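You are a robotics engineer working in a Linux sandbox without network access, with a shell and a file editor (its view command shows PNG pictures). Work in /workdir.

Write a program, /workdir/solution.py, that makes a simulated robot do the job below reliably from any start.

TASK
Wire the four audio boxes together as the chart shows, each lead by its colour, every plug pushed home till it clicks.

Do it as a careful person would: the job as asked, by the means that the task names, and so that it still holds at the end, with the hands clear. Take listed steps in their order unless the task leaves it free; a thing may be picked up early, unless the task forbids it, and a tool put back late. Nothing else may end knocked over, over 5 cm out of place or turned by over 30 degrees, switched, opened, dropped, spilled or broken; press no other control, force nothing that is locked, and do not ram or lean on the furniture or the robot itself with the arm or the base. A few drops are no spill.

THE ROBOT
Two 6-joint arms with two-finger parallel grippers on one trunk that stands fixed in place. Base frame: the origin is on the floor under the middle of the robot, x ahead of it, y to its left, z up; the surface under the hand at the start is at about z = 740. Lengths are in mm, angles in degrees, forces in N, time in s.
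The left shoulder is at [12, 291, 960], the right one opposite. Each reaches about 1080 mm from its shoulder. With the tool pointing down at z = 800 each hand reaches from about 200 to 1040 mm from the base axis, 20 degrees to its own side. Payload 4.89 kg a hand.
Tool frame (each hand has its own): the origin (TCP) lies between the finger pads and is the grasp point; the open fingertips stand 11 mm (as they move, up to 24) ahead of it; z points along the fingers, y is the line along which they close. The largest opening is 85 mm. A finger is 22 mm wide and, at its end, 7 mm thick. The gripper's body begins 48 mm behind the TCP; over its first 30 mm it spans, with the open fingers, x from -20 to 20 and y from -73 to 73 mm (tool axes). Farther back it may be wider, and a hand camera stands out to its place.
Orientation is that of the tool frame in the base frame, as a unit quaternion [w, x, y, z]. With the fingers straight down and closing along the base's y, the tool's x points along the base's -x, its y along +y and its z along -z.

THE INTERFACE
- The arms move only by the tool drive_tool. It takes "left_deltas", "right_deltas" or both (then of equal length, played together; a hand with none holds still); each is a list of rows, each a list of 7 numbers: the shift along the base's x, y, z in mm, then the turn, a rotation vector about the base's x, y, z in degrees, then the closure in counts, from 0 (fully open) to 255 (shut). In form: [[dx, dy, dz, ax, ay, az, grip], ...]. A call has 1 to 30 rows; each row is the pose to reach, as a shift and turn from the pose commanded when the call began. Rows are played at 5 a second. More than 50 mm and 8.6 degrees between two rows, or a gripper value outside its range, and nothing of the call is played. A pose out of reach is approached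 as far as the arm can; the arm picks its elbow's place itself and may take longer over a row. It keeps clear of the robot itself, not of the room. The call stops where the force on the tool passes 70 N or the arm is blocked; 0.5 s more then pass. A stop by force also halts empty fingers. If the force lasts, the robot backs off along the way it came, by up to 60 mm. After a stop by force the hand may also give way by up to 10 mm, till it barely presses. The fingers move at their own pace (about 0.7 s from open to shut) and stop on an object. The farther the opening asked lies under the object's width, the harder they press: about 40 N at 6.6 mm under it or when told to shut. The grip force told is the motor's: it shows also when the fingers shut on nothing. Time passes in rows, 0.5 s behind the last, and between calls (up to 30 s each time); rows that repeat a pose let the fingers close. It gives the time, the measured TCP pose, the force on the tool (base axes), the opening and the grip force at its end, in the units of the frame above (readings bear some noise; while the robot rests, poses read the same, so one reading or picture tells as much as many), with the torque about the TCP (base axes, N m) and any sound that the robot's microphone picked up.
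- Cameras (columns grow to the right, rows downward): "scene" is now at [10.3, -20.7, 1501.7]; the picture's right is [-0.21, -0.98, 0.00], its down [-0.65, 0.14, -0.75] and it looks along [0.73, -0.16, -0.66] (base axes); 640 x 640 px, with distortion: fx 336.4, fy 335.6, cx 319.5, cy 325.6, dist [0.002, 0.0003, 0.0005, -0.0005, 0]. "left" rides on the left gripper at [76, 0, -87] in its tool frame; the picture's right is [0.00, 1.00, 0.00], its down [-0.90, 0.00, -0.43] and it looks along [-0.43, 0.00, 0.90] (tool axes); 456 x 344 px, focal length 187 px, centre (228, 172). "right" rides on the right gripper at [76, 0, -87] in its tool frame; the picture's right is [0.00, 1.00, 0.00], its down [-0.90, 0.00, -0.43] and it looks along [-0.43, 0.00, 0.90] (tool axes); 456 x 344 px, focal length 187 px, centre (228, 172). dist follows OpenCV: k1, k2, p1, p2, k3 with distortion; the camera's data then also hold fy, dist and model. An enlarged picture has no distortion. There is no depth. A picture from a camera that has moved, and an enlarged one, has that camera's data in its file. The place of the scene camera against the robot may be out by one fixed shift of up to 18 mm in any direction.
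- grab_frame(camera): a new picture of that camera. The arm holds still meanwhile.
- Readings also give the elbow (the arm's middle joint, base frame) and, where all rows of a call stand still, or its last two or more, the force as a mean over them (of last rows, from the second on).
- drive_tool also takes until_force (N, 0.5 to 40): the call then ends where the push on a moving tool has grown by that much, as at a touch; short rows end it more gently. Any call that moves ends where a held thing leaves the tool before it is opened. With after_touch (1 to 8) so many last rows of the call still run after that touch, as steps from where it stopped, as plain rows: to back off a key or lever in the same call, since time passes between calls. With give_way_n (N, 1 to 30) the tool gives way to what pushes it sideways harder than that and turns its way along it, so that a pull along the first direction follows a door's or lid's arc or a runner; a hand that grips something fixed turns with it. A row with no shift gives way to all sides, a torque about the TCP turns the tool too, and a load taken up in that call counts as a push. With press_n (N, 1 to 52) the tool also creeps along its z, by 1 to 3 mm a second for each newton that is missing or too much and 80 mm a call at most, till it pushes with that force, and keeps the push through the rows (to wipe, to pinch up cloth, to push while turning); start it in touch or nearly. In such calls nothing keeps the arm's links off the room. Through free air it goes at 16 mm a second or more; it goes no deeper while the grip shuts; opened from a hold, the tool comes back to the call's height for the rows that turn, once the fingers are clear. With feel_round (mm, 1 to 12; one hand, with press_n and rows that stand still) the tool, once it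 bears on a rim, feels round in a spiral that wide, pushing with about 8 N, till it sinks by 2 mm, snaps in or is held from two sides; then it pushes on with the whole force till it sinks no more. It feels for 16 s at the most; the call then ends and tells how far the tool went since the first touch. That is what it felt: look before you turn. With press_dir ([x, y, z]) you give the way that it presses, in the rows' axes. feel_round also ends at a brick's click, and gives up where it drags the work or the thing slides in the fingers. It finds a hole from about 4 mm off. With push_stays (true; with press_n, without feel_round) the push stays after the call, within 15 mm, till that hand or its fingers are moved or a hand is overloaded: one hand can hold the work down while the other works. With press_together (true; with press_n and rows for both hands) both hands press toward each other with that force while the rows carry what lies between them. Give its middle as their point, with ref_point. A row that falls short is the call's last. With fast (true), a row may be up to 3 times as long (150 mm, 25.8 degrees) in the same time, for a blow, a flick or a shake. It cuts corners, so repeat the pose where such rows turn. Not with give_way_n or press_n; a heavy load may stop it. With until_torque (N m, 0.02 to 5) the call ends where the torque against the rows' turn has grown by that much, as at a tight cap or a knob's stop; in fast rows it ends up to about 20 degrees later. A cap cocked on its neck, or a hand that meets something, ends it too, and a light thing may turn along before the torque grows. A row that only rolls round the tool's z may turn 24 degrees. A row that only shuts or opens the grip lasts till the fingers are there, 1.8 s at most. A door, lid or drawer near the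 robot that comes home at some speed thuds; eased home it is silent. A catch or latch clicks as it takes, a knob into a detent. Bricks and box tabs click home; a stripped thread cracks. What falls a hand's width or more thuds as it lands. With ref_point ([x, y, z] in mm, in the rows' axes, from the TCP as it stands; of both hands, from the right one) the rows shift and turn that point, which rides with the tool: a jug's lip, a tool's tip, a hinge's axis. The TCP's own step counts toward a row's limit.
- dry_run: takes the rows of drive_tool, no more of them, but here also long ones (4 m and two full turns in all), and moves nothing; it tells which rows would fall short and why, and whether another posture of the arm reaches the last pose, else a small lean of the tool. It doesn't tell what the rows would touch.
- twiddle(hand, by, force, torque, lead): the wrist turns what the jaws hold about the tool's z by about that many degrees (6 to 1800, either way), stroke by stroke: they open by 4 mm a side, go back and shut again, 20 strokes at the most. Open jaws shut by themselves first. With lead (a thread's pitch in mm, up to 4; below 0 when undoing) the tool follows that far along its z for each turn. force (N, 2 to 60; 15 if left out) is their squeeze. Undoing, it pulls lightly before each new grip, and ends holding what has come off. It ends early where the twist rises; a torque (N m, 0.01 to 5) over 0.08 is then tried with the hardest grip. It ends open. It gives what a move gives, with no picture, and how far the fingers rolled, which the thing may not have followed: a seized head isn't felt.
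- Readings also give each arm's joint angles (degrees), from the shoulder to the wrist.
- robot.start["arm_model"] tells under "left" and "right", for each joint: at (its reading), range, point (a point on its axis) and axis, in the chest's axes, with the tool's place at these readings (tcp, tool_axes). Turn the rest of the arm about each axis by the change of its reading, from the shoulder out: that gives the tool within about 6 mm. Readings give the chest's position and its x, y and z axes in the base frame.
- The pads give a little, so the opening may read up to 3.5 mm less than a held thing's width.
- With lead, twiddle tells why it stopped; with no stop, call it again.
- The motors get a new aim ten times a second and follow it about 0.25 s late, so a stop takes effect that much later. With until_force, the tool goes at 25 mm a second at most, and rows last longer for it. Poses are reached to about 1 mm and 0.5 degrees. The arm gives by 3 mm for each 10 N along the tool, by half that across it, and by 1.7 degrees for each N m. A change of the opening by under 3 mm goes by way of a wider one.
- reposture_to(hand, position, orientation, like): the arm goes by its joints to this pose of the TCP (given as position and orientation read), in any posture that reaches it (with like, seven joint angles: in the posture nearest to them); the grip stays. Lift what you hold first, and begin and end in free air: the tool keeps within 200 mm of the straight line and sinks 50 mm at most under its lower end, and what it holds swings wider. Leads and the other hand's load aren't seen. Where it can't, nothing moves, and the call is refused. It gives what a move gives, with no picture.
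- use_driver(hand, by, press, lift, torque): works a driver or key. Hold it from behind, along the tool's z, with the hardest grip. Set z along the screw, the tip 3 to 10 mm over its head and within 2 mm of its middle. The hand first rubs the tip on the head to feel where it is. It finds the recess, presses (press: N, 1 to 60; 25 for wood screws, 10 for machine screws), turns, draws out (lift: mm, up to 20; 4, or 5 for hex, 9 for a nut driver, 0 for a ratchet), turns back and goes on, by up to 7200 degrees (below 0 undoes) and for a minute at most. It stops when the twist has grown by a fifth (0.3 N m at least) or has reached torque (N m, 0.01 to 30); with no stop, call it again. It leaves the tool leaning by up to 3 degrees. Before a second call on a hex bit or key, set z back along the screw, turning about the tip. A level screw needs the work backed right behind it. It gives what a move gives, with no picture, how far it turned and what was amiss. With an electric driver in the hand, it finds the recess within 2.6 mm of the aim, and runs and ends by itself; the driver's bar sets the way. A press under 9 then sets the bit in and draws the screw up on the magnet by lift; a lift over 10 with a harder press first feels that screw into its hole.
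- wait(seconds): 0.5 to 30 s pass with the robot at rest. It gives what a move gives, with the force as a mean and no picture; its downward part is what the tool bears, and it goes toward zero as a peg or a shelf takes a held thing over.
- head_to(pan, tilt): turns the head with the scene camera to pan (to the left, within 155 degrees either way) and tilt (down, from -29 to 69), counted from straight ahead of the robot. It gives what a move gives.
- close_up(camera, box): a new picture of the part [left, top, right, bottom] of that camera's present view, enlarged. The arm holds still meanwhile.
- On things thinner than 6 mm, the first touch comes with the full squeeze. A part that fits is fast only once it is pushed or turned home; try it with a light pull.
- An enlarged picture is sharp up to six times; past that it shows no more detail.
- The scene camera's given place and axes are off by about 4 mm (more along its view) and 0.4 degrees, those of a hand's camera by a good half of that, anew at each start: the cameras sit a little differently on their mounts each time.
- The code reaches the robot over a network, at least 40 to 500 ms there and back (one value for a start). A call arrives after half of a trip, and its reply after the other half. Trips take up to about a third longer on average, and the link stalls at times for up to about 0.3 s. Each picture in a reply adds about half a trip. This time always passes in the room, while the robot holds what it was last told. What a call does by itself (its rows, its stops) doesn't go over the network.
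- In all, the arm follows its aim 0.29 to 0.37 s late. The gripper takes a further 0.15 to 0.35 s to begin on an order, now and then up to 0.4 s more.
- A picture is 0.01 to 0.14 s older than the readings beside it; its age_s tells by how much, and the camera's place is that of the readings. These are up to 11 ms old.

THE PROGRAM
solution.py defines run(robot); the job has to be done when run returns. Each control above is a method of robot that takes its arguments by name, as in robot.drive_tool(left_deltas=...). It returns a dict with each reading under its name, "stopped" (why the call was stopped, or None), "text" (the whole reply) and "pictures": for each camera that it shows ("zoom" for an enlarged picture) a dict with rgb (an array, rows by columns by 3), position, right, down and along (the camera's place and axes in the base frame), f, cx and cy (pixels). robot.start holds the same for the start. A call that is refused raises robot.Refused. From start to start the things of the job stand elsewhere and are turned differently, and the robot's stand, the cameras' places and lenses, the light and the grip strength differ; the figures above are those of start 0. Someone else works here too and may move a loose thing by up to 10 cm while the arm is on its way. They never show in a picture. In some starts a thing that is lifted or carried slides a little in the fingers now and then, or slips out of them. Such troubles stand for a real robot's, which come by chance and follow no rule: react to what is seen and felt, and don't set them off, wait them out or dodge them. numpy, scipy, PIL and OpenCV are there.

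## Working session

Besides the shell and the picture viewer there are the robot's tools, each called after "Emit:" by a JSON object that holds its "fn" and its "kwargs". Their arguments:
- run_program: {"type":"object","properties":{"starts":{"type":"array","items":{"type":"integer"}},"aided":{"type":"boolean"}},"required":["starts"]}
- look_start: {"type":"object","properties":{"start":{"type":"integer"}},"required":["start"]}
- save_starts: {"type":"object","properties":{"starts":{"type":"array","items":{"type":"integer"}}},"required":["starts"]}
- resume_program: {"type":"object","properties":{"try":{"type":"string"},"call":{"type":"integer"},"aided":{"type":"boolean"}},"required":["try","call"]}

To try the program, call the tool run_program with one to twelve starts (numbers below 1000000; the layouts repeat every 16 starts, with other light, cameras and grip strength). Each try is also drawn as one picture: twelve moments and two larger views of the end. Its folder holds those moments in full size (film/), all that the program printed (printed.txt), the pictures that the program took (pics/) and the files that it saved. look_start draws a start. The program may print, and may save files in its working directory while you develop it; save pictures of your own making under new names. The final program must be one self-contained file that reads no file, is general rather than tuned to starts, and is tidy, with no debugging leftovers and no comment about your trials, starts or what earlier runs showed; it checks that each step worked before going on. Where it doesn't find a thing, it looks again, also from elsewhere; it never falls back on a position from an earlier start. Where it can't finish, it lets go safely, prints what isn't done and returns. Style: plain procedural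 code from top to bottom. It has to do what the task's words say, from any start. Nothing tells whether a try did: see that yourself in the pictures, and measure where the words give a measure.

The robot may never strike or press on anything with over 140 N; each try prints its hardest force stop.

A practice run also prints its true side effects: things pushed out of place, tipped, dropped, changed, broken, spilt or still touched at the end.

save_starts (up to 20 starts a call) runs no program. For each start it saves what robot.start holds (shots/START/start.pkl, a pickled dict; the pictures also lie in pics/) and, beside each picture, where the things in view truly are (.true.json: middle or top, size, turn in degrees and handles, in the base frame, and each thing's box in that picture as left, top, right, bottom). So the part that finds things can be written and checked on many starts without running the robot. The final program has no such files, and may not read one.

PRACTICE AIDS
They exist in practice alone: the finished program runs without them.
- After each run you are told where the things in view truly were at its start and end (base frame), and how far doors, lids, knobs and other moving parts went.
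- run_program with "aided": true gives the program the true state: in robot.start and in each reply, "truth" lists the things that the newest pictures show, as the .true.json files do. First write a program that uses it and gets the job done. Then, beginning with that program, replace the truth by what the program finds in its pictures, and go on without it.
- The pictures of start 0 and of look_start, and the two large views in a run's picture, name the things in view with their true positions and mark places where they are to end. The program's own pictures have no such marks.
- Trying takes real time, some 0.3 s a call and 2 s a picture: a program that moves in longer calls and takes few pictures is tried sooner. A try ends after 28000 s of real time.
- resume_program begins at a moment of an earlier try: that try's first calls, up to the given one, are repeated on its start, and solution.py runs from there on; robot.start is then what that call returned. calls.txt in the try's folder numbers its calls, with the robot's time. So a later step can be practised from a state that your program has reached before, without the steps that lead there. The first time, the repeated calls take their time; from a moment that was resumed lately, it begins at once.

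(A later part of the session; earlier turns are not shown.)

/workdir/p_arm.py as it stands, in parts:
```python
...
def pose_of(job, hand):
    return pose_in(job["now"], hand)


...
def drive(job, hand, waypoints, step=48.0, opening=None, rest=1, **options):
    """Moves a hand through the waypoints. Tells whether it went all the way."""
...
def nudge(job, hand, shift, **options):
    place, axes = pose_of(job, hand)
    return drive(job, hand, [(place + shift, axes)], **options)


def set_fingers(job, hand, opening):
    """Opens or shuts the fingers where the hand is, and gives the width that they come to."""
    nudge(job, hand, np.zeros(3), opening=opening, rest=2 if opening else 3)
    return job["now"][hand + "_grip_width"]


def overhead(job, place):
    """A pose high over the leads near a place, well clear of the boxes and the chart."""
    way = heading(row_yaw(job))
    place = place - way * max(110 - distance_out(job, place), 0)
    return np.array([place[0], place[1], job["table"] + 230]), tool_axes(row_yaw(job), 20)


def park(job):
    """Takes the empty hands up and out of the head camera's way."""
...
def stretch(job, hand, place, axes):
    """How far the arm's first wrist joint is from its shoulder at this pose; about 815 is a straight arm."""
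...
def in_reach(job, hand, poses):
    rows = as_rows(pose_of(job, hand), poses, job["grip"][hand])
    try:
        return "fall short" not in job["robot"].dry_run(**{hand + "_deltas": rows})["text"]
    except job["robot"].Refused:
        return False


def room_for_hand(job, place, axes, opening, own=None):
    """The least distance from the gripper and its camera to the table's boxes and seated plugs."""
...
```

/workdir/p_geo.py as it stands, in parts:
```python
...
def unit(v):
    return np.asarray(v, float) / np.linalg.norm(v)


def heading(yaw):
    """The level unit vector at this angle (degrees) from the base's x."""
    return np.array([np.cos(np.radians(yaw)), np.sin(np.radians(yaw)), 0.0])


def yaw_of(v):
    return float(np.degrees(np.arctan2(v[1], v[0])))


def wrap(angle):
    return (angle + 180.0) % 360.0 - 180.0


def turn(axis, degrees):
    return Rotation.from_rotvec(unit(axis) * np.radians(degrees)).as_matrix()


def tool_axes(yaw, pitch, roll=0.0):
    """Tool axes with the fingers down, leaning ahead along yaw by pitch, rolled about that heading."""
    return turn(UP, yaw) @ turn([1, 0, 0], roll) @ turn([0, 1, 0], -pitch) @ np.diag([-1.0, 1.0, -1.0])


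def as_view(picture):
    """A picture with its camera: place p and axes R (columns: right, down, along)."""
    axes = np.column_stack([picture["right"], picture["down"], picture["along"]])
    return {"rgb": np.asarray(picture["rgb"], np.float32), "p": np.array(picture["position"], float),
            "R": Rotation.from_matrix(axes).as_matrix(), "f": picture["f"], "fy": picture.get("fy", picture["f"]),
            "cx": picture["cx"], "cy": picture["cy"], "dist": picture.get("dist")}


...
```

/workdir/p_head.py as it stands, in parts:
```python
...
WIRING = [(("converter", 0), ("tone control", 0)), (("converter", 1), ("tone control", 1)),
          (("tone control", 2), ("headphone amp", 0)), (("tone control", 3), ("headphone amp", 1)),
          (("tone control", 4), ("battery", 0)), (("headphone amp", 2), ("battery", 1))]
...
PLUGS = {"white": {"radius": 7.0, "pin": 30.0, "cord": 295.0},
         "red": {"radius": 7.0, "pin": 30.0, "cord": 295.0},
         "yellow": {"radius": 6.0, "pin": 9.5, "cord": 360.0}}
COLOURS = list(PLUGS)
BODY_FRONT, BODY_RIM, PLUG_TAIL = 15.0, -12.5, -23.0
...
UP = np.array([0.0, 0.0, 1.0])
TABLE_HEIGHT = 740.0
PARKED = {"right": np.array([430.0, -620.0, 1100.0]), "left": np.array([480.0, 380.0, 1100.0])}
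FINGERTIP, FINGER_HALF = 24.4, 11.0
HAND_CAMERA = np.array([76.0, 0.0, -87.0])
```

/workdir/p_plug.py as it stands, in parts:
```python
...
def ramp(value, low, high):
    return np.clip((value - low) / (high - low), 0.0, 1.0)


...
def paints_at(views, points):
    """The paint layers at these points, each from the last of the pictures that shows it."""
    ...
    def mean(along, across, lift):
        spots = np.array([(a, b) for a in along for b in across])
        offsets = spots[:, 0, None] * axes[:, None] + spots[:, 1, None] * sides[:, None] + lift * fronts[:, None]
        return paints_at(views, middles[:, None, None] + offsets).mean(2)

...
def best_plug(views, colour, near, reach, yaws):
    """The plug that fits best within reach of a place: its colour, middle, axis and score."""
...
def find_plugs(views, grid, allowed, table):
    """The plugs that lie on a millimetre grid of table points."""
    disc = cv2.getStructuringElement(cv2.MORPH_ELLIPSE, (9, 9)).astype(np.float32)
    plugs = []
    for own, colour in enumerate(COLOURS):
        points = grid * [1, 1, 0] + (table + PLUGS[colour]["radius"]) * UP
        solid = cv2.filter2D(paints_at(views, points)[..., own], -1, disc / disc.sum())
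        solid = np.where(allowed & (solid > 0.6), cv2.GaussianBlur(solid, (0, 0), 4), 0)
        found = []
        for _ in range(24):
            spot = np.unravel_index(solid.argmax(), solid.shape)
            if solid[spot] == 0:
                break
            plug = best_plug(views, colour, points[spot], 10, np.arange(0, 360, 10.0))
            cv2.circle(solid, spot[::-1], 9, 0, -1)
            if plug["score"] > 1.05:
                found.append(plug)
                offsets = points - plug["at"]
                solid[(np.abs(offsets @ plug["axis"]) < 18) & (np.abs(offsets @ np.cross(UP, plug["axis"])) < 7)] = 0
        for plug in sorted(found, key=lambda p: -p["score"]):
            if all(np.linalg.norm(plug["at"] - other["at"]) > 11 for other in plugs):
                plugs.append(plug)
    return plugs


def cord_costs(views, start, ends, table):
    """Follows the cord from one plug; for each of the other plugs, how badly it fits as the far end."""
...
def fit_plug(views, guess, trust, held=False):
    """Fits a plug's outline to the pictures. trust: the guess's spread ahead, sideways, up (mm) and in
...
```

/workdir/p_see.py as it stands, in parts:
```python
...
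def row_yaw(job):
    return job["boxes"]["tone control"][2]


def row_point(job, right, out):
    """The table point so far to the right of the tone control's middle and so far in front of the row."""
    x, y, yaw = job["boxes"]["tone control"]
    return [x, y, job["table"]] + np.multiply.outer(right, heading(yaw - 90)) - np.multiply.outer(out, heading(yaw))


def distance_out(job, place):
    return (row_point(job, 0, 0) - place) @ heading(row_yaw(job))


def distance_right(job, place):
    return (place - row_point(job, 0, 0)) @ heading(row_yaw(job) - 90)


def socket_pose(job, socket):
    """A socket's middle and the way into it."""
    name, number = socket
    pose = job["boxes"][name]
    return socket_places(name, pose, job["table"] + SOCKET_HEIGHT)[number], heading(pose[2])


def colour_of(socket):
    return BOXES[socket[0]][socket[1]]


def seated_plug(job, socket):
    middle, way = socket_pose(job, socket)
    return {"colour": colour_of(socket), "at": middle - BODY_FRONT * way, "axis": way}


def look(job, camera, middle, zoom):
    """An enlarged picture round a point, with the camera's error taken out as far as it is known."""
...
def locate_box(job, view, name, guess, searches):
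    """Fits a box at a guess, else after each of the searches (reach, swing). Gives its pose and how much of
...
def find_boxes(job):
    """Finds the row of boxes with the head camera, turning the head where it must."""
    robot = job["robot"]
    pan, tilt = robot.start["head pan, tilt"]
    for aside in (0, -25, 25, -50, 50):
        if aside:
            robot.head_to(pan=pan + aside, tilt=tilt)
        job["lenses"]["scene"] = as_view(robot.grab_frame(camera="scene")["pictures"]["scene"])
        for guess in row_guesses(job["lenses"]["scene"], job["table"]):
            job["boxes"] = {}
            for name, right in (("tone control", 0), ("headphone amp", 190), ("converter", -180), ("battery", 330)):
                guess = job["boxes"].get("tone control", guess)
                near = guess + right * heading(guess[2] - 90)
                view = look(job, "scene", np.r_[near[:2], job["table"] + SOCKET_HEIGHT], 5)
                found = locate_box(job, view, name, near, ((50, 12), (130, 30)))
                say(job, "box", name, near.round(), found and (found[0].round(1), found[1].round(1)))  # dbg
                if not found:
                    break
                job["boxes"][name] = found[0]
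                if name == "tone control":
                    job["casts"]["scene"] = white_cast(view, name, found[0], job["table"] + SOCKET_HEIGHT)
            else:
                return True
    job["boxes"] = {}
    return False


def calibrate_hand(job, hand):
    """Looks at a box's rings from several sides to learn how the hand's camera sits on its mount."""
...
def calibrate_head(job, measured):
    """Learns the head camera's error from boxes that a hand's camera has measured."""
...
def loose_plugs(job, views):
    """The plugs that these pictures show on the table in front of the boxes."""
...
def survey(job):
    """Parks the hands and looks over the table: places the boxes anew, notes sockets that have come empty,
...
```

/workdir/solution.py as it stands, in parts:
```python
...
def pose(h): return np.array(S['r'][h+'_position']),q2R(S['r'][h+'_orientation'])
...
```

```bash
cd /workdir && sed -i 's/((50, 12), (130, 30))/((50, 18), (130, 35))/' p_see.py && sed -i 's/if plug\["score"\] > 1.05:/if plug["score"] > 1.25:/' p_plug.py && cat > p_act.py <<'E'
# ---------------------------------------------------------------- gripping and plugging in

def grip_pose(job, plug, pitch, along=0.0, raised=0.0):
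    """The tool's pose for gripping a lying plug with the fingertips' middle so far along its axis."""
    axes = tool_axes(yaw_of(plug["axis"]), pitch)
    tip = plug["at"] + along * plug["axis"]
    tip[2] = max(tip[2] - 5.5, job["table"] + 1.4) + raised + FINGER_HALF * np.sin(np.radians(abs(pitch)))
    return tip - FINGERTIP * axes[:, 2], axes


def hover_pose(plug, pitch):
    """The tool's pose for looking at a lying plug along the fingers."""
    axes = tool_axes(yaw_of(plug["axis"]), pitch)
    return plug["at"] - axes @ (HAND_CAMERA + [0, 0, 165]), axes


def held_as(plug, place, axes):
    """A plug in the axes of the tool that holds it."""
    return dict(plug, at=(plug["at"] - place) @ axes, axis=plug["axis"] @ axes)


def pose_holding(held, middle, way, roll):
    """The tool's pose that brings a held plug's middle to a place, pointing along a level way."""
    axes = tool_axes(yaw_of(way), 25)
    axes = Rotation.align_vectors([way], [axes @ held["axis"]])[0].as_matrix() @ axes
    axes = turn(way, roll) @ axes
    return middle - axes @ held["at"], axes


def carry_plans(job, plug, middle, way, socket=None):
    """Hands, pitches and rolls that may take a lying plug to a place, the easiest first."""
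    plans = []
    for hand, pitch, roll in itertools.product(PARKED, (22, 15, 29, 35, 8), (0, 10, 20, 30, -10, -20, -30)):
        if socket is None and roll or socket is not None and pitch < 15:
            continue
        grip = grip_pose(job, plug, pitch)
        held = held_as(plug, *grip)
        goal = pose_holding(held, middle, way, roll)
        poses = [hover_pose(plug, max(pitch, 22)), (grip[0] - 85 * grip[1][:, 2], grip[1]), grip,
                 (goal[0] + 30 * UP - 50 * way, goal[1]), (goal[0] + 12 * way, goal[1])]
        longest = max(stretch(job, hand, *pose) for pose in poses)
        room = min(room_for_hand(job, *grip, 24), room_for_hand(job, *goal, 24, socket) + 2)
        cost = (max(longest - 750, 0) / 12 + abs(pitch - 22) / 10 + abs(roll) / 14 + max(4 - room, 0)
                + (hand not in job["mounts"]) * 1.5)
        if longest < 812:
            plans.append({"hand": hand, "pitch": pitch, "roll": roll, "poses": poses, "cost": cost, "long": longest, "room": room})
    return sorted(plans, key=lambda plan: plan["cost"])


def reachable_plan(job, plug, middle, way, socket=None):
    """The easiest plan that the arm can follow, or None."""
    plans = carry_plans(job, plug, middle, way, socket)
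    refusals = {hand: 0 for hand in PARKED}
    for plan in plans:
        hand = plan["hand"]
        if refusals[hand] < 6:
            if in_reach(job, hand, [overhead(job, plug["at"])] + plan["poses"]):
                return plan
            say(job, "   refused", hand, plan["pitch"], plan["roll"], round(plan["long"]), quiet=True)  # dbg
            refusals[hand] += 1
    return None


def clutter(job, views, plug, along, across):
    """The area (mm2) that cords or other plugs take in a strip on each side of a plug's axis."""
    ahead, aside = np.meshgrid(np.arange(along[0], along[1], 1.0), np.arange(across[0], across[1], 0.5))
    way = heading(yaw_of(plug["axis"]))
    points = [plug["at"][0], plug["at"][1], job["table"] + 5] + ahead[..., None] * way
    points = points + np.multiply.outer([-1, 1], aside[..., None] * np.cross(UP, way))
    return float(0.5 * ramp(paints_at(views, points)[..., :4].max(-1), 0.35, 0.75).sum())


def best_grip(job, view, plug):
    """Where along a plug, how wide and how high to grip it so as to catch nothing else, and the cost of that."""
    radius, grips = PLUGS[plug["colour"]]["radius"], []
    for along, spare in itertools.product((0, -3, 2, -5), (5, 3.2)):
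        span = (along - 14, along + 12)
        caught = clutter(job, [view], plug, span, (radius + 1.3, radius + spare + 1))
        trodden = clutter(job, [view], plug, (along - 14, along + 2), (radius + spare + 1, radius + spare + 8))
        cost = caught + 0.25 * trodden + 0.4 * abs(along) + (5 - spare) * 0.8
        grips.append((cost, along, 2 * (radius + spare), 1.5 * (trodden > 8)))
    return min(grips)


def inspect_plug(job, hand, plug, pitch):
    """Brings the hand's camera over a plug and measures it. Gives the plug and the picture, or None."""
    waypoints = [overhead(job, plug["at"])]
    for _ in range(3):
        drive(job, hand, waypoints + [hover_pose(plug, max(pitch, 22))], opening=24, rest=2)
        waypoints = []
        view, yaw = look(job, hand, plug["at"], 2.6), yaw_of(plug["axis"])
        near = np.r_[plug["at"][:2], job["table"] + PLUGS[plug["colour"]]["radius"]]
        found = best_plug([view], plug["colour"], near, 8, yaw + np.arange(-30, 31, 7.5))
        if found["score"] < 1.4:
            found = best_plug([view], plug["colour"], near, 24, yaw + np.arange(0, 360, 10))
        found = fit_plug([view], found, np.array([3, 3, 1.5, 8, 4]))
        say(job, "  look", (found["at"] - plug["at"]).round(1), "z", round(found["at"][2] - job["table"], 1), "dyaw", round(wrap(yaw_of(found["axis"]) - yaw)), "tilt", round(57 * found["axis"][2]), "sc", round(found["score"], 2), "fit", round(found["fit"], 2))  # dbg
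        if found["score"] < 1.0 or found["fit"] < 0.35:
            return None
        if np.linalg.norm(found["at"] - plug["at"]) < 12 and abs(wrap(yaw_of(found["axis"]) - yaw)) < 18:
            return found, view
        plug = found
    return None


def lower_hand(job, hand, place, axes, opening):
    """Takes the open fingers down along their own line, the last part slowly. Gives how far short they stay."""
    back = -axes[:, 2]
    drive(job, hand, [(place + 85 * back, axes), (place + 35 * back, axes), (place + 16 * back, axes, 12)],
          opening=opening)
    if not drive(job, hand, [(place + 6 * back, axes), (place, axes, 2.1)], step=4, until_force=5):
        say(job, "   touch", (pose_of(job, hand)[0] - place).round(1))  # dbg
    return (pose_of(job, hand)[0] - place) @ back


def let_go(job, hand, opening=23):
    """Opens the fingers a little and draws them out along their own line."""
    set_fingers(job, hand, opening)
    place, axes = pose_of(job, hand)
    drive(job, hand, [(place - 24 * axes[:, 2], axes, 13), (place - 70 * axes[:, 2], axes)], step=25, rest=0)


def holds_plug(job, hand, colour):
    return -2.6 < job["now"][hand + "_grip_width"] - 2 * PLUGS[colour]["radius"] < 0.4


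def measure_held(job, hand, held):
    """Measures how the plug lies in the fingers. Gives None where it isn't seen there."""
    place, axes = pose_of(job, hand)
    guess = dict(held, at=place + axes @ held["at"], axis=axes @ held["axis"])
    view, trust = look(job, hand, guess["at"], 4), np.array([3, 0.7, 3, 3, 10])
    best = fit_plug([view], guess, trust, held=True)
    for ahead, up, tilt in itertools.product((0, -6, 6), (0, -4, 4), (0, -16, 16)):
        if best["fit"] < 0.72 and (ahead or up or tilt):
            other = dict(guess, at=guess["at"] + ahead * guess["axis"] + up * UP,
                         axis=unit(guess["axis"] + np.tan(np.radians(tilt)) * UP))
            best = max(best, fit_plug([view], other, trust, held=True), key=lambda plug: plug["fit"])
    best = held_as(best, place, axes)
    say(job, "  held", (best["at"] - held["at"]).round(1), (57 * (best["axis"] - held["axis"])).round(), round(best["fit"], 2))  # dbg
    return best if best["fit"] > 0.45 else None


def pick_up(job, hand, plug, view, pitch, grip):
    """Grips a measured plug and lifts it clear. Gives how it is held, or None with the hand empty."""
    _, along, opening, raised = grip
    short = lower_hand(job, hand, *grip_pose(job, plug, pitch, along, raised), opening)
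    if short < 2.5:
        set_fingers(job, hand, 0)
    say(job, "  grip", np.round(grip, 1), "short", round(short, 1), "w", job["now"][hand + "_grip_width"])  # dbg
    if not holds_plug(job, hand, plug["colour"]):
        let_go(job, hand, opening)
        return None
    place, axes = pose_of(job, hand)
    held = held_as(plug, place, axes)
    held["at"][1] = 0.0
    pin = PLUGS[plug["colour"]]["pin"]
    covered = clutter(job, [view], plug, (BODY_FRONT, BODY_FRONT + pin), (4.5, 9)) > 12
    back = place + 2 * UP - heading(yaw_of(plug["axis"])) * (pin + 10 if covered else 8)
    drive(job, hand, [(back, axes, 8), (back + 20 * UP, axes, 10), (back + 46 * UP, axes)], step=14, rest=0)
    return held if holds_plug(job, hand, plug["colour"]) else None


def carry(job, hand, place, axes):
    """Carries a plug over the other leads and down to a pose."""
    here, level = pose_of(job, hand)
    top = max(place[2], job["table"] + 73)
    way = heading(row_yaw(job))
    start, end = np.r_[here[:2], top], np.r_[place[:2], top]
    if np.linalg.norm(end - start) > 25:
        start = start - way * max(distance_out(job, end) - distance_out(job, start), 0)
    return drive(job, hand, [(start, level), (end, axes), (place, axes, 14)], step=22, rest=2)


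def free_spots(job, views, near, colour):
    """Places on the table for a plug that points at the boxes, those clear of cords and near a point first."""
    spots = []
    for right, out in itertools.product(np.arange(-240, 241, 15), np.arange(75, 200, 15)):
        at = row_point(job, distance_right(job, near) + right, out) + PLUGS[colour]["radius"] * UP
        spot = {"colour": colour, "at": at, "axis": heading(row_yaw(job))}
        if -260 < distance_right(job, at) < 400:
            spots.append((clutter(job, views, spot, (-22, 26), (0, 22)) + 0.8 * np.linalg.norm(at - near), spot))
    return [spot for _, spot in sorted(spots, key=lambda pair: pair[0])]


def lay_down(job, hand, held, spot):
    """Lays the held plug on the table and lets go."""
    place, axes = pose_holding(held, spot["at"] + UP, spot["axis"], 0)
    carry(job, hand, place + 12 * UP, axes)
    drive(job, hand, [(place, axes)], step=2.5, until_force=4)
    let_go(job, hand)


def follow_cord(job, views, plug, length):
    """Points of a plug's own cord, 4 mm apart, from its tail on."""
    own = COLOURS.index(plug["colour"])
    points = [np.r_[(plug["at"] + PLUG_TAIL * plug["axis"])[:2], job["table"] + 5]]
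    yaw, bends = yaw_of(-plug["axis"]), np.arange(-14, 14.1, 3.5)
    while 4 * len(points) < length:
        ways = np.array([heading(yaw + bend) for bend in bends])
        paint = paints_at(views, points[-1] + ways[:, None] * np.array([4, 7, 10, 13])[:, None])[..., own].mean(1)
        yaw += bends[np.argmax(paint - np.abs(bends) / 200)]
        points.append(points[-1] + 4 * heading(yaw))
    return np.array(points)


def draw_out(job, hand, plug):
    """Frees a plug that can't be gripped where it lies: pinches its cord and draws it to a clear place."""
    views = [look(job, hand, plug["at"] - 35 * plug["axis"], 1.5)]
    cord, pinches = follow_cord(job, views, plug, 80), []
    for k in range(2, len(cord) - 2):
        piece = dict(plug, at=cord[k], axis=unit(cord[k - 2] - cord[k + 2]))
        place, axes = grip_pose(job, dict(piece, at=cord[k] - 5 * UP), 10)
        pinches.append((clutter(job, views, piece, (-14, 13), (4.5, 15)) + 0.6 * k
                        + 30 * max(3 - room_for_hand(job, place, axes, 14), 0)
                        + 10 * max(stretch(job, hand, place, axes) - 800, 0), piece, place, axes))
    cost, piece, place, axes = min(pinches, key=lambda pinch: pinch[0])
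    pulls = []
    for back, aside in itertools.product((30, 45, 60, 75), (0, -0.45, 0.45)):
        shift = back * (aside * np.cross(UP, piece["axis"]) - piece["axis"])
        moved = dict(plug, at=plug["at"] + shift, axis=unit(plug["axis"] - unit(shift)))
        out = distance_out(job, moved["at"])
        pulls.append((clutter(job, views, moved, (-16, 16), (8, 20)) + 0.4 * np.linalg.norm(shift)
                      + 2 * max(out - 200, 60 - out, 0), shift))
    shift = min(pulls, key=lambda pull: pull[0])[1]
    short = lower_hand(job, hand, place - 1.2 * UP, axes, 13)
    width = set_fingers(job, hand, 0)
    say(job, "  draw", round(cost), (piece["at"] - plug["at"]).round(), shift.round(), "short", round(short, 1), "w", width)  # dbg
    if width > 0.8:
        here = pose_of(job, hand)[0] + 3 * UP
        drive(job, hand, [(here, axes), (here + shift, axes)], step=5, until_force=8)
    let_go(job, hand, max(width + 8, 14))


def push_home(job, hand, way, travel):
    """Pushes on in short steps till the plug clicks, giving way to side forces. Tells whether it clicked."""
    start = pose_of(job, hand)[0]
    while not job["clicked"]:
        force = np.array(job["now"][hand + "_force"])
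        gone = (pose_of(job, hand)[0] - start) @ way
        say(job, "   push", round(gone, 1), force.round(), round(-force @ way), quiet=True)  # dbg
        if -force @ way > 30 or gone > travel:
            break
        aside = force - (force @ way) * way
        give = aside / 8 if np.linalg.norm(aside) > 3 else 0 * aside
        if not nudge(job, hand, (3.0 if -force @ way < 16 else 2.0) * way + np.clip(give, -1, 1), step=1.8):
            break
    return job["clicked"]


def aim_at(job, hand, held, socket, roll):
    """Brings the held plug's tip close before a socket and measures both. Gives how the plug is held, or None
    where the plug or the box isn't seen."""
    name, tip = socket[0], BODY_FRONT + PLUGS[held["colour"]]["pin"]
    for _ in range(3):
        middle, way = socket_pose(job, socket)
        carry(job, hand, *pose_holding(held, middle - (tip + 14) * way + 3 * UP, way, roll))
        if not holds_plug(job, hand, held["colour"]):
            return None
        found = locate_box(job, look(job, hand, middle, 2), name, job["boxes"][name], ((0, 0), (6, 2)))
        say(job, "  box", found and ((found[0] - job["boxes"][name]).round(1), found[1].round(1)))  # dbg
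        if not found:
            aside = np.cross(way, UP) * (55 if socket == wiring_of(socket)[0] else -55)
            carry(job, hand, *pose_holding(held, middle - (tip + 40) * way + aside + 35 * UP, way, roll))
            found = locate_box(job, look(job, hand, middle, 1.3), name, job["boxes"][name], ((8, 3), (120, 30)))
            say(job, "  box aside", found and ((found[0] - job["boxes"][name]).round(1), found[1].round(1)))  # dbg
            if not found:
                return None
            job["boxes"][name] = found[0]
            middle, way = socket_pose(job, socket)
            carry(job, hand, *pose_holding(held, middle - (tip + 14) * way + 3 * UP, way, roll))
        job["boxes"][name] = found[0]
        if np.linalg.norm(socket_pose(job, socket)[0] - middle) < 8:
            return measure_held(job, hand, held) if holds_plug(job, hand, held["colour"]) else None
    return None


def plug_in(job, hand, held, socket, roll):
    """Puts the held plug into a socket till it clicks. Tells whether the plug was left in the socket."""
    pin = PLUGS[held["colour"]]["pin"]
    for _ in range(3):
        held = aim_at(job, hand, held, socket, roll)
        if held is None:
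            return False
        middle, way = socket_pose(job, socket)
        place, axes = pose_holding(held, middle - (BODY_FRONT + pin) * way, way, roll)
        if not 4 < np.degrees(np.arcsin(axes[:, 2] @ way)) < 45:
            return False
        drive(job, hand, [(place - 7 * way, axes)], step=5)
        job["clicked"] = False
        error = pose_of(job, hand)[0] - place + 7 * way  # dbg
        drive(job, hand, [(place - 4 * way, axes), (place + 3 * way, axes, 1.5), (place + max(pin - 7, 3.5) * way, axes)],
              step=3.0, until_force=6)
        depth = (pose_of(job, hand)[0] - place) @ way
        say(job, "  in", error.round(1), "depth", round(depth, 1), job["now"][hand + "_force"])  # dbg
        if job["now"]["stopped"] and depth < 2.5:
            nudge(job, hand, np.zeros(3), press_n=16, feel_round=4, press_dir=way.tolist())
            say(job, "  felt", ((pose_of(job, hand)[0] - place) @ turn(UP, yaw_of(way))).round(1), job["clicked"])  # dbg
        for regrip in range(3):
            clicked = push_home(job, hand, way, pin + 35)
            force = np.array(job["now"][hand + "_force"])
            say(job, "  home", clicked, ((pose_of(job, hand)[0] - place) @ turn(UP, yaw_of(way)) - [pin, 0, 0]).round(1), round(-force @ way))  # dbg
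            nudge(job, hand, force / 7, rest=0)
            if clicked:
                job["seated"].add(socket)
                break
            if nudge(job, hand, -(pin + 12) * way, step=2.5, until_force=4) or regrip == 2:
                break
            set_fingers(job, hand, 21)
            nudge(job, hand, -3 * way)
            set_fingers(job, hand, 0)
        if clicked or job["now"]["stopped"]:
            let_go(job, hand)
            return True
    return False


E
cat > p_plan.py <<'E'
# ---------------------------------------------------------------- the order of the work

def wiring_of(socket):
    return next(pair for pair in WIRING if socket in pair)


def pair_cost(job, views, one, others):
    """For each of the other plugs, how unlikely it is to be on the same lead as this one."""
    costs = np.minimum(cord_costs(views, one, others, job["table"]), 25)
    return costs + [min(abs(np.linalg.norm(one["at"] - other["at"]) - 44) / 8, 4)
                    + min(4 * np.linalg.norm(one["axis"] - other["axis"]), 2) for other in others]


def leads_among(job, views, plugs):
    """Sorts loose plugs of one colour into leads, from left to right, each with its left plug first."""
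    if len(plugs) < 3:
        leads = [plugs] if plugs else []
    else:
        costs = np.array([pair_cost(job, views, plug, plugs) for plug in plugs])
        order = min(itertools.permutations(range(len(plugs))),
                    key=lambda o: sum(costs[a, b] + costs[b, a] for a, b in zip(o[::2], o[1::2])))
        leads = [[plugs[k] for k in order[first:first + 2]] for first in (0, 2)]
    leads = [sorted(lead, key=lambda plug: distance_right(job, plug["at"])) for lead in leads]
    return sorted(leads, key=lambda lead: np.mean([distance_right(job, plug["at"]) for plug in lead]))


def other_end(job, views, plugs, socket):
    """The loose plug at the other end of the lead that is plugged into this socket, or None."""
    colour = colour_of(socket)
    plugs = [plug for plug in plugs if plug["colour"] == colour]
    if sum(colour_of(other) == colour for other in job["seated"]) == 3 or not plugs:
        return plugs[0] if plugs else None
    costs = np.minimum(cord_costs(views, seated_plug(job, socket), plugs, job["table"]), 30)
    traced = costs.copy()
    for k, plug in enumerate(plugs):
        rest = plugs[:k] + plugs[k + 1:]
        if len(rest) == 2:
            costs[k] += pair_cost(job, views, rest[0], rest[1:])[0]
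        stayed = [np.linalg.norm(plug["at"] - other["at"]) for other in job["bystanders"]]
        costs[k] += 12 * ramp(min(stayed, default=99), 25, 4)
    say(job, "  ends", traced.round(), costs.round())  # dbg
    best = int(costs.argmin())
    return plugs[best] if len(plugs) == 3 or traced[best] < 14 and costs[best] < 18 else None


def loop_of(job, pair):
    """Points along the loop that a lead makes between two sockets."""
    first, last = (seated_plug(job, socket) for socket in pair)
    ends = [plug["at"] + PLUG_TAIL * plug["axis"] for plug in (first, last)]
    t = np.linspace(0, 1, 50)[:, None]
    for bulge in range(40, 260, 8):
        loop = ((1 - t) ** 3 * ends[0] + 3 * t * (1 - t) ** 2 * (ends[0] - bulge * first["axis"])
                + 3 * t ** 2 * (1 - t) * (ends[1] - bulge * last["axis"]) + t ** 3 * ends[1])
        if np.linalg.norm(np.diff(loop, axis=0), axis=1).sum() > PLUGS[first["colour"]]["cord"]:
            break
    return loop


def first_end(job, views, pair, lead, filled):
    """Which of a lead's sockets to begin with (0 or 1), and the cost of that. The other plug comes to lie
    beside the first, and should not do so under a seated one."""
    costs = []
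    for end, (name, number) in enumerate(pair):
        plug = lead[-end]
        if "crowded" not in plug:
            plug["crowded"] = min(clutter(job, views, plug, (-14, 12), (9.5, 18)) / 40, 2.0)
        costs.append(3.0 * ((name, number + 1 - 2 * end) in filled) + plug["crowded"] + job["troubles"][pair[end]])
    return int(np.argmin(costs)), min(costs)


def next_step(job, views, plugs):
    """The plug and socket to do next, or None where no fitting plug is seen. A begun lead is finished first;
    else the lead is taken whose loop will cover the fewest other plugs."""
    for pair in WIRING:
        for end in (0, 1):
            if pair[end] in job["seated"] and pair[1 - end] not in job["seated"]:
                plug = other_end(job, views, plugs, pair[end])
                return plug and (plug, pair[1 - end])
    leads = {}
    for colour in COLOURS:
        pairs = [pair for pair in WIRING if colour_of(pair[0]) == colour and pair[0] not in job["seated"]]
        found = leads_among(job, views, [plug for plug in plugs if plug["colour"] == colour])
        if len(found) == 1:
            pairs.sort(key=lambda pair: np.linalg.norm(loop_of(job, pair).mean(0) - found[0][0]["at"]))
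        leads.update(zip(pairs, found))
    if not leads:
        return None
    loops = {pair: loop_of(job, pair) for pair in leads}
    covers = {(one, other): sum(np.exp(-(np.linalg.norm((loops[one] - plug["at"])[:, :2], axis=1).min() / 22) ** 2)
                                for plug in leads[other]) for one in leads for other in leads}

    def order_cost(order):
        cost, filled = 0.0, set(job["seated"])
        for k, pair in enumerate(order):
            cost += first_end(job, views, pair, leads[pair], filled)[1] * (1.0 if k else 1.6)
            cost += sum(covers[pair, later] for later in order[k + 1:])
            filled |= set(pair)
        return cost + 0.3 * (len(leads[order[0]]) < 2)

    order = min(itertools.permutations(leads), key=order_cost)
    say(job, "order", [WIRING.index(p) for p in order], round(order_cost(order), 1), quiet=True)  # dbg
    pair = order[0]
    end = first_end(job, views, pair, leads[pair], job["seated"])[0]
    job["bystanders"] = [plug for other in leads if other != pair for plug in leads[other]
                         if plug["colour"] == colour_of(pair[0])]
    return leads[pair][-end], pair[end]


def look_from_hand(job):
    """Looks the table over with the hands' cameras, for plugs that the head camera misses."""
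    views = []
    for right in (-170, -40, 90, 220, 350):
        spot = {"at": row_point(job, right, 70), "axis": heading(row_yaw(job))}
        place, axes = hover_pose(spot, 22)
        place = place - 70 * axes[:, 2]
        hand = min(job["mounts"].keys() & PARKED.keys(), key=lambda h: stretch(job, h, place, axes))
        park(job)
        if in_reach(job, hand, [overhead(job, place), (place, axes)]):
            drive(job, hand, [overhead(job, place), (place, axes)], rest=2)
            views.append(look(job, hand, spot["at"], 1.6))
    plugs = []
    for plug in sorted((plug for view in views for plug in loose_plugs(job, [view])), key=lambda p: -p["score"]):
        if all(np.linalg.norm(plug["at"] - other["at"]) > 11 for other in plugs):
            plugs.append(plug)
    return plugs


def staging_plan(job, views, plug, socket):
    """A clear place to which one hand can take a plug, and from which a hand can plug it in."""
    middle, way = socket_pose(job, socket)
    for spot in free_spots(job, views, (plug["at"] + middle - 110 * way) / 2, plug["colour"])[:60:3]:
        onward = carry_plans(job, spot, middle - BODY_FRONT * way, way, socket)
        if onward and onward[0]["cost"] < 9:
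            plan = reachable_plan(job, plug, spot["at"], spot["axis"])
            if plan:
                return dict(plan, spot=spot)
    return None


def work_on(job, views, plug, socket):
    """One go at a plug: frees it, moves it within reach, or plugs it in."""
    middle, way = socket_pose(job, socket)
    plan = reachable_plan(job, plug, middle - BODY_FRONT * way, way, socket) or staging_plan(job, views, plug, socket)
    say(job, plug["colour"], "s,d,yaw", round(distance_right(job, plug["at"])), round(distance_out(job, plug["at"])), round(wrap(yaw_of(plug["axis"]) - row_yaw(job))), "->", socket, plan and [plan[k] if k == "hand" else round(plan[k]) for k in ("hand", "pitch", "roll", "long", "room")], "staged" * bool(plan and "spot" in plan))  # dbg
    if plan is None:
        return
    hand, pitch = plan["hand"], plan["pitch"]
    if hand not in job["mounts"] and calibrate_hand(job, hand) is None:
        return
    seen = inspect_plug(job, hand, plug, pitch)
    if seen is None:
        return
    plug, view = seen
    grip = best_grip(job, view, plug)
    cramped = room_for_hand(job, *grip_pose(job, plug, pitch, grip[1]), grip[2]) < 0
    if cramped or job["missed"] or grip[0] > 16 + 20 * job["troubles"][socket]:
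        say(job, "  blocked", cramped, job["missed"], np.round(grip, 1))  # dbg
        job["missed"] = False
        draw_out(job, hand, plug)
        return
    held = pick_up(job, hand, plug, view, pitch, grip)
    job["missed"] = held is None and job["troubles"][socket] > 0
    if held is None or "spot" not in plan and plug_in(job, hand, held, socket, plan["roll"]):
        return
    if holds_plug(job, hand, plug["colour"]):
        lay_down(job, hand, held, plan.get("spot") or free_spots(job, views, middle - 90 * way, plug["colour"])[0])
    else:
        let_go(job, hand)


def wire_boxes(job):
    """Does the job as far as it can, and gives the reason where it has to stop early."""
    park(job)
    if not find_boxes(job):
        return "the row of boxes was not found"
    for hand in ("right", "left", "right"):
        measured = calibrate_hand(job, hand)
        if measured and calibrate_head(job, measured):
            break
        park(job)
    else:
        return "the cameras could not be lined up on the sockets"
    blind = 0
    for _ in range(45):
        views, plugs = survey(job)
        if len(job["seated"]) == 2 * len(WIRING):
            return None
        say(job, "survey", len(job["seated"]), [(p["colour"][0], round(p["score"], 1)) for p in plugs], quiet=len(plugs) + len(job["seated"]) == 12)  # dbg
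        step = next_step(job, views, plugs)
        if step is None:
            plugs = look_from_hand(job)
            park(job)
            step = next_step(job, views, plugs)
        if step is None:
            blind += 1
            if blind == 3:
                return "a plug was not found"
            continue
        work_on(job, views, *step)
        job["troubles"][step[1]] += step[1] not in job["seated"]
        if job["troubles"][step[1]] > 9:
            return "a plug could not be put in"
    return "too many goes failed"


def run(robot):
    job = {"robot": robot, "now": robot.start, "table": TABLE_HEIGHT, "grip": {hand: 0 for hand in PARKED},
           "lenses": {}, "mounts": {}, "casts": {}, "boxes": {}, "seated": set(), "bystanders": [],
           "troubles": {socket: 0 for pair in WIRING for socket in pair}, "clicked": False, "missed": False}
    for hand in PARKED:
        place, axes = pose_of(job, hand)
        lens = as_view(robot.start["pictures"][hand])
        job["lenses"][hand] = dict(lens, p=(lens["p"] - place) @ axes, R=axes.T @ lens["R"])
    reason = wire_boxes(job)
    park(job)
    empty = [f"{name} socket {number + 1}" for pair in WIRING for name, number in pair
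             if (name, number) not in job["seated"]]
    if empty:
        print(f"Not finished, as {reason}. No plug has clicked home in: {', '.join(empty)}.")
    else:
        print("All twelve plugs have clicked home.")
    say(job, "troubles", [t for t in job["troubles"].values()])  # dbg
    finish_log()  # dbg
E
cat > p_dbg.py <<'E'
LOG = []
def say(job, *words, quiet=False):
    with np.printoptions(suppress=True, linewidth=200):
        line = "%4.0f " % job["now"]["clock"] + " ".join(str(w) for w in words)
    line = line.replace("array", "").replace("np.float64", "").replace("np.int64", "")
    with open("log.txt", "a") as f:
        f.write(line + "\n")
def finish_log():
    pass


E
cat > build.sh <<'E'
#!/bin/bash
cd /workdir
if [ "$1" = final ]; then
  cat p_head.py p_geo.py p_box.py p_plug.py p_arm.py p_see.py p_act.py p_plan.py | grep -v '# dbg' > solution.py
else
  cat p_head.py p_dbg.py p_geo.py p_box.py p_plug.py p_arm.py p_see.py p_act.py p_plan.py > solution.py
fi
python -m pyflakes solution.py 2>/dev/null || python -c "import solution"
E
chmod +x build.sh && ./build.sh && python -c "import scipy; print(scipy.__version__)"
```

```text
1.16.1
```

Emit:
{"fn": "run_program", "kwargs": {"starts": [16,19]}}

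```text
start 16: the program ran to its end; ended at 1152 s after 533 calls; force stops 0; side effects: none; picture: runs/009_start16/film.png
truly, at the start (base frame, mm): white signal lead middle [778.0, -10.0, 743.0]; white jack plug middle [856.0, -83.0, 746.0], turned -145.0 degrees; white jack plug middle [820.0, -109.0, 746.0], turned -145.0 degrees; red signal lead middle [775.0, 75.0, 743.0]; red jack plug middle [869.0, 23.0, 746.0], turned -131.0 degrees; red jack plug middle [841.0, -11.0, 746.0], turned -131.0 degrees; white signal lead middle [595.0, -138.0, 744.0]; white jack plug middle [697.0, -184.0, 746.0], turned -124.0 degrees; white jack plug middle [664.0, -214.0, 746.0], turned -123.0 degrees; red signal lead middle [694.0, -88.0, 743.0]; red jack plug middle [780.0, -153.0, 746.0], turned -139.0 degrees; red jack plug middle [746.0, -182.0, 746.0], turned -139.0 degrees; yellow power lead middle [481.0, -248.0, 742.0]; yellow power plug middle [544.0, -346.0, 746.0], turned -158.0 degrees; yellow power plug middle [503.0, -362.0, 746.0], turned -158.0 degrees; yellow power lead middle [506.0, -111.0, 742.0]
truly, at the end (base frame, mm): white signal lead middle [687.0, -42.0, 743.0]; white jack plug middle [797.0, -55.0, 747.0], turned -104.0 degrees; white jack plug middle [776.0, -90.0, 747.0], turned -104.0 degrees; red signal lead middle [723.0, -83.0, 751.0]; red jack plug middle [821.0, -22.0, 754.0], turned -96.0 degrees; red jack plug middle [815.0, -152.0, 766.0], turned -122.0 degrees; white signal lead middle [547.0, -180.0, 745.0]; white jack plug middle [640.0, -92.0, 747.0], turned -54.0 degrees; white jack plug middle [642.0, -263.0, 747.0], turned -119.0 degrees; red signal lead middle [647.0, -211.0, 753.0]; red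 jack plug middle [776.0, -212.0, 766.0], turned -121.0 degrees; red jack plug middle [669.0, -334.0, 766.0], turned -134.0 degrees; yellow power lead middle [522.0, -298.0, 752.0]; yellow power plug middle [638.0, -354.0, 766.0], turned -133.0 degrees; yellow power plug middle [551.0, -412.0, 766.0], turned -134.0 degrees; yellow power lead middle [590.0, -245.0, 753.0]
Not finished, as a plug could not be put in. No plug has clicked home in: converter socket 1, tone control socket 1, converter socket 2, tone control socket 3, headphone amp socket 1.

start 19: the program ran to its end; ended at 990 s after 430 calls; force stops 0; side effects: none; picture: runs/009_start19/film.png
truly, at the start (base frame, mm): white signal lead middle [760.0, -34.0, 743.0]; white jack plug middle [844.0, -100.0, 746.0], turned -140.0 degrees; white jack plug middle [810.0, -128.0, 746.0], turned -140.0 degrees; red signal lead middle [838.0, 42.0, 743.0]; red jack plug middle [906.0, -41.0, 746.0], turned -152.0 degrees; red jack plug middle [867.0, -61.0, 746.0], turned -152.0 degrees; white signal lead middle [619.0, -207.0, 744.0]; white jack plug middle [707.0, -277.0, 746.0], turned -139.0 degrees; white jack plug middle [666.0, -298.0, 747.0], turned -138.0 degrees; red signal lead middle [718.0, -116.0, 743.0]; red jack plug middle [773.0, -209.0, 746.0], turned -161.0 degrees; red jack plug middle [731.0, -223.0, 746.0], turned -161.0 degrees; yellow power lead middle [485.0, -367.0, 742.0]; yellow power plug middle [563.0, -453.0, 746.0], turned -149.0 degrees; yellow power plug middle [526.0, -476.0, 746.0], turned -149.0 degrees; yellow power lead middle [554.0, -213.0, 744.0]
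truly, at the end (base frame, mm): white signal lead middle [838.0, -74.0, 755.0]; white jack plug middle [957.0, -90.0, 766.0], turned -131.0 degrees; white jack plug middle [872.0, -188.0, 766.0], turned -131.0 degrees; red signal lead middle [816.0, -100.0, 752.0]; red jack plug middle [932.0, -116.0, 766.0], turned -131.0 degrees; red jack plug middle [850.0, -216.0, 766.0], turned -131.0 degrees; white signal lead middle [706.0, -247.0, 763.0]; white jack plug middle [825.0, -242.0, 766.0], turned 50.0 degrees; white jack plug middle [723.0, -353.0, 766.0], turned 45.0 degrees; red signal lead middle [678.0, -256.0, 756.0]; red jack plug middle [802.0, -269.0, 766.0], turned -131.0 degrees; red jack plug middle [697.0, -379.0, 766.0], turned -135.0 degrees; yellow power lead middle [543.0, -360.0, 753.0]; yellow power plug middle [664.0, -396.0, 766.0], turned -134.0 degrees; yellow power plug middle [578.0, -483.0, 766.0], turned -136.0 degrees; yellow power lead middle [634.0, -298.0, 754.0]
All twelve plugs have clicked home.
```

```bash
cd /workdir; ls runs/009_start19; grep -v "^ *[0-9]*    \(conv\|tone\|head\|batt\)\|push" runs/009_start19/log.txt | cut -c1-170
```

```text
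calls.txt
film
film.png
log.txt
pics
printed.txt
solution.py
   4 box tone control [ 835. -231.  -36.] (([ 840.1, -220.9,  -45.1]), ([0.4, 0.9, 1. , 1. , 0.5]))
   4 box headphone amp [ 706. -355.  -45.] (([ 714.1, -369.5,  -44.8]), ([0.9, 1. , 0.9]))
   4 box converter [968. -94. -45.] (([964.9, -90.8, -40.9]), ([1., 1.]))
   4 box battery [ 607. -454.  -45.] (([ 613.9, -469.4,  -45. ]), ([1., 1.]))
  21 cal right [-0.18  0.15 -0.04  1.3  -0.49 -2.43] 765.76 {'head': ([ 700. , -381.8,  -44.7])} 0.07 3
  25 cal scene [-0.07  0.29 -0.27 11.92  5.82  3.78] 0.03
  25 survey 0 [('r', 2.0), ('r', 2.0), ('r', 2.0), ('r', 2.0), ('y', 2.0), ('y', 2.0), ('y', 2.0), ('y', 1.9)]
  25 order [4, 3, 1, 5] 2.8
  25 yellow s,d,yaw 195 100 -23 -> ('tone control', 4) ['right', 22, 0, 563, 7] 
  54   look [ 1.2 -0.8  0.2] z 6.2 dyaw -3 tilt 2 sc 1.98 fit 0.96
  61   grip [ 0.  0. 22.  0.] short 0.8 w 11.2
  67   box (([ 0.9, -0.1,  0.1]), ([0. , 0. , 1. , 0.6, 0.4]))
  67   held [ 0.7 -0.  -0.1] [ 1. -0.  2.] 1.0
  72    stop: stopped in row 9 (right hand): the force on the tool changed by as much as was asked; the 
  72   in [-0.2  0.4  0.7] depth 1.9 [-1.0, 0.1, 0.3]
  79    stop: stopped in row 2 (right hand): it sank and bears again, or is held from two sides; the com
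  79   felt [28.8 -5.2  0.7] True
  79   home True [19.3 -5.2  0.7] 0
  88 survey 1 [('r', 2.0), ('r', 2.0), ('r', 2.0), ('r', 2.0), ('y', 2.0), ('y', 1.9), ('y', 1.9)]
  88   ends [ 6. 30. 30.] [ 8. 73. 73.]
  88 yellow s,d,yaw 216 131 -50 -> ('battery', 0) ['right', 22, 0, 472, 7] 
 109   look [ 0.  -0.4  0.1] z 6.1 dyaw -2 tilt 3 sc 2.05 fit 0.98
 117   grip [ 0.  0. 22.  0.] short -0.0 w 11.5
 122   box (([-0.5,  0.5, -0.2]), ([0.3, 0.6]))
 122   held [ 0.8 -0.1  0.2] [1. 1. 2.] 1.0
 127   in [-0.1  0.4 -0.2] depth 2.5 [-4.8, 3.0, 0.8]
 132   home True [-0.4 -0.1 -0.1] 10
 140 survey 2 [('r', 2.0), ('r', 2.0), ('r', 2.0), ('r', 2.0), ('y', 1.9), ('y', 1.9)]
 140 order [5, 3, 1] 2.4
 140 yellow s,d,yaw 330 67 -18 -> ('headphone amp', 2) ['right', 29, 0, 422, 4] 
 159   look [-0.8  2.6 -0.3] z 5.7 dyaw 0 tilt 2 sc 1.88 fit 1.0
 166   grip [ 0.  0. 22.  0.] short 0.6 w 11.3
 171   box (([0.2, 0.1, 0.3]), ([1. , 0.8, 0.3]))
 171   held [-0.1 -0.2  0.4] [ 1. -0.  1.] 1.0
 176   in [-0.2  0.2 -0.1] depth 2.9 [-3.6, 3.1, -0.1]
 180   home True [-1.5 -0.2  0.6] 8
 188 survey 3 [('r', 2.0), ('r', 2.0), ('r', 2.0), ('r', 2.0), ('y', 2.0)]
 188 yellow s,d,yaw 369 82 -32 -> ('battery', 1) ['right', 22, 0, 345, 7] 
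 203   look [ 0.1 -0.2  0.2] z 6.2 dyaw -2 tilt 3 sc 2.05 fit 1.0
 211   grip [ 0.  0. 22.  0.] short -0.6 w 11.2
 216   box None
 219   box aside (([ 0. ,  0.3, -0.6]), ([0., 1.]))
 222   held [ 0.8 -0.   0.3] [1. 1. 2.] 0.97
 226   in [0.  1.1 0.3] depth 2.7 [-3.7, 2.9, 0.9]
 230   home True [-2.1 -0.3  0.4] 8
 238 survey 4 [('r', 2.0), ('r', 2.0), ('r', 2.0), ('r', 2.0)]
 238 order [3, 1] 2.9
 238 red s,d,yaw 39 97 -28 -> ('headphone amp', 1) ['right', 22, 0, 596, 7] 
 261   look [ 1.6 -0.5 -1.7] z 5.3 dyaw -2 tilt 3 sc 2.05 fit 0.92
 268   grip [ 0.  0. 24.  0.] short 0.1 w 12.6
 274   box (([0.2, 0.1, 0.5]), ([0.3, 0.7, 0. ]))
 274   held [-0.3  0.1 -0.7] [ 1. -0.  2.] 1.0
 280    stop: stopped in row 14 (right hand): the force on the tool changed by as much as was asked; the
 280   in [ 0.7 -0.  -0.4] depth 18.2 [2.4, -0.5, -0.1]
 288   home True [-0.4 -0.4  0.2] 10
 296 survey 5 [('r', 2.0), ('r', 2.0), ('r', 2.0)]
 296   ends [30. 30.  1.] [73. 73.  3.]
 296 red s,d,yaw 16 69 44 -> ('tone control', 3) ['right', 22, 0, 589, 7] 
 317   look [-1.4 -1.  -0.2] z 6.8 dyaw -1 tilt 3 sc 2.05 fit 0.88
 324   grip [ 0.  0. 24.  0.] short -0.5 w 12.8
 331   box (([ 1. , -0.3,  0.1]), ([0.5, 0.5, 0.2, 0.8, 0. ]))
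 331   held [0.2 0.1 0.9] [1. 0. 2.] 1.0
 337    stop: stopped in row 15 (right hand): the force on the tool changed by as much as was asked; the
 337   in [-0.5 -0.1 -0.2] depth 18.7 [1.2, -1.1, -0.4]
 345   home True [-0.7  0.  -0.1] 9
 354 survey 6 [('r', 2.0), ('r', 2.0)]
 354 order [1] 2.6
 354 red s,d,yaw -169 97 -20 -> ('tone control', 1) ['right', 22, 0, 775, 7] 
 371   look [ 2.3  1.  -1.6] z 5.4 dyaw -2 tilt 3 sc 2.05 fit 0.86
 379   grip [ 0.  0. 24.  0.] short -0.6 w 12.7
 384   box (([ 1.7, -0.5,  0. ]), ([0.2, 0.7, 0.1, 0.1, 0.4]))
 384   held [-1.   0.2 -0.5] [1. 0. 2.] 1.0
 390    stop: stopped in row 15 (right hand): the force on the tool changed by as much as was asked; the
 390   in [-0.  -0.1  0.7] depth 18.7 [2.6, -1.3, -0.5]
 400   home True [ 0.9  0.3 -0.3] 10
 409 survey 7 [('r', 2.0)]
 409 red s,d,yaw -198 76 42 -> ('converter', 1) ['right', 29, 10, 738, 7] 
 426   look [ 0.5 -1.1 -1.3] z 5.7 dyaw 2 tilt 3 sc 2.05 fit 0.96
 434   grip [ 0.  0. 24.  0.] short -1.1 w 12.7
 440   box (([ 2.4, -0.6,  0.7]), ([0.4, 0.7]))
 440   held [ 0.4  0.  -1.5] [2. 1. 3.] 0.97
 446    stop: stopped in row 14 (right hand): the force on the tool changed by as much as was asked; the
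 446   in [ 0.5 -0.6 -0.2] depth 18.3 [1.3, 1.0, -1.1]
 454   home True [-1.4  0.3  0.6] 9
 464 survey 8 []
 527 order [2, 0] 2.0
 527 white s,d,yaw 113 63 -2 -> ('headphone amp', 0) ['right', 22, 0, 526, 7] 
 536   look [-2.1  1.5  0.1] z 7.1 dyaw 0 tilt 3 sc 2.05 fit 1.0
 544   grip [ 0.  0. 24.  0.] short 0.4 w 12.8
 550   box (([ 0.2,  0.2, -0.3]), ([0.7, 0. , 0.1]))
 550   held [ 0.7 -0.1  0.3] [1. 0. 2.] 1.0
 556    stop: stopped in row 15 (right hand): the force on the tool changed by as much as was asked; the
 556   in [0.1 0.1 0.7] depth 18.5 [2.6, -1.5, -1.0]
 563   home True [-0.7 -0.   0.8] 8
 572 survey 9 []
 635   ends [30. 30.  6. 30.] [42. 42.  6. 30.]
 635 white s,d,yaw 82 71 66 -> ('tone control', 2) ['right', 22, 0, 621, 7] 
 642   look [ 0.8 -0.5  0.6] z 7.6 dyaw 0 tilt 2 sc 1.63 fit 0.88
 642   blocked False False [28.9 -5.  20.4  1.5]
 649   draw 1 [-28. -14.  -3.] [-27. -13.   0.] short 0.0 w 5.5
 661 survey 9 []
 728   ends [30. 30.  6. 30.] [42. 42.  6. 30.]
 728 white s,d,yaw 104 51 50 -> ('tone control', 2) ['right', 22, 0, 621, 3] 
 735   look [-1.9  0.1  0.5] z 7.5 dyaw 0 tilt 3 sc 2.05 fit 1.0
 742   grip [ 0.  0. 24.  0.] short -0.1 w 12.5
 749   box (([ 1.2, -0.3,  0.1]), ([0.4, 0. , 0.7, 0. , 0.1]))
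 749   held [0.3 0.2 0.6] [1. 1. 2.] 0.92
 755    stop: stopped in row 15 (right hand): the force on the tool changed by as much as was asked; the
 755   in [0.4 0.9 0.6] depth 18.6 [1.6, -1.1, -1.6]
 762   home True [-1.8 -0.   1. ] 8
 772 survey 10 []
 836 order [0] 3.2
 836 white s,d,yaw -79 96 -10 -> ('tone control', 0) ['right', 22, 0, 684, 7] 
 841   look [-1.9  2.8 -0.4] z 6.6 dyaw 0 tilt 3 sc 2.05 fit 1.0
 848   grip [ 0.5  0.  24.   0. ] short -0.5 w 12.8
 854   box (([ 1.3, -0.3,  0.1]), ([0.8, 0. , 0.1, 0.4, 0. ]))
 854   held [-0.2  0.1  0.5] [1. 0. 2.] 0.83
 861    stop: stopped in row 15 (right hand): the force on the tool changed by as much as was asked; the
 861   in [-0.2  0.6 -0.1] depth 18.6 [0.9, -0.7, -0.8]
 870   home True [ 1.8  0.6 -0.1] 9
 879 survey 11 []
 944 white s,d,yaw -144 59 23 -> ('converter', 0) ['right', 22, 20, 741, 3] 
 950   look [-0.2 -0.1  0.8] z 7.8 dyaw 2 tilt 2 sc 2.04 fit 1.0
 957   grip [ 0.  0. 24.  0.] short -0.6 w 12.8
 963   box (([ 3.4, -1.2,  1.4]), ([0.8, 0. ]))
 963   held [0.9 0.3 0. ] [1. 0. 2.] 1.0
 969    stop: stopped in row 13 (right hand): the force on the tool changed by as much as was asked; the
 969   in [ 0.4 -0.3 -0.3] depth 16.4 [2.3, -1.1, -0.1]
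 978   home True [-1.4  0.1  0.7] 11
 988 troubles [0, 0, 0, 0, 1, 0, 0, 0, 0, 0, 0, 0]
```

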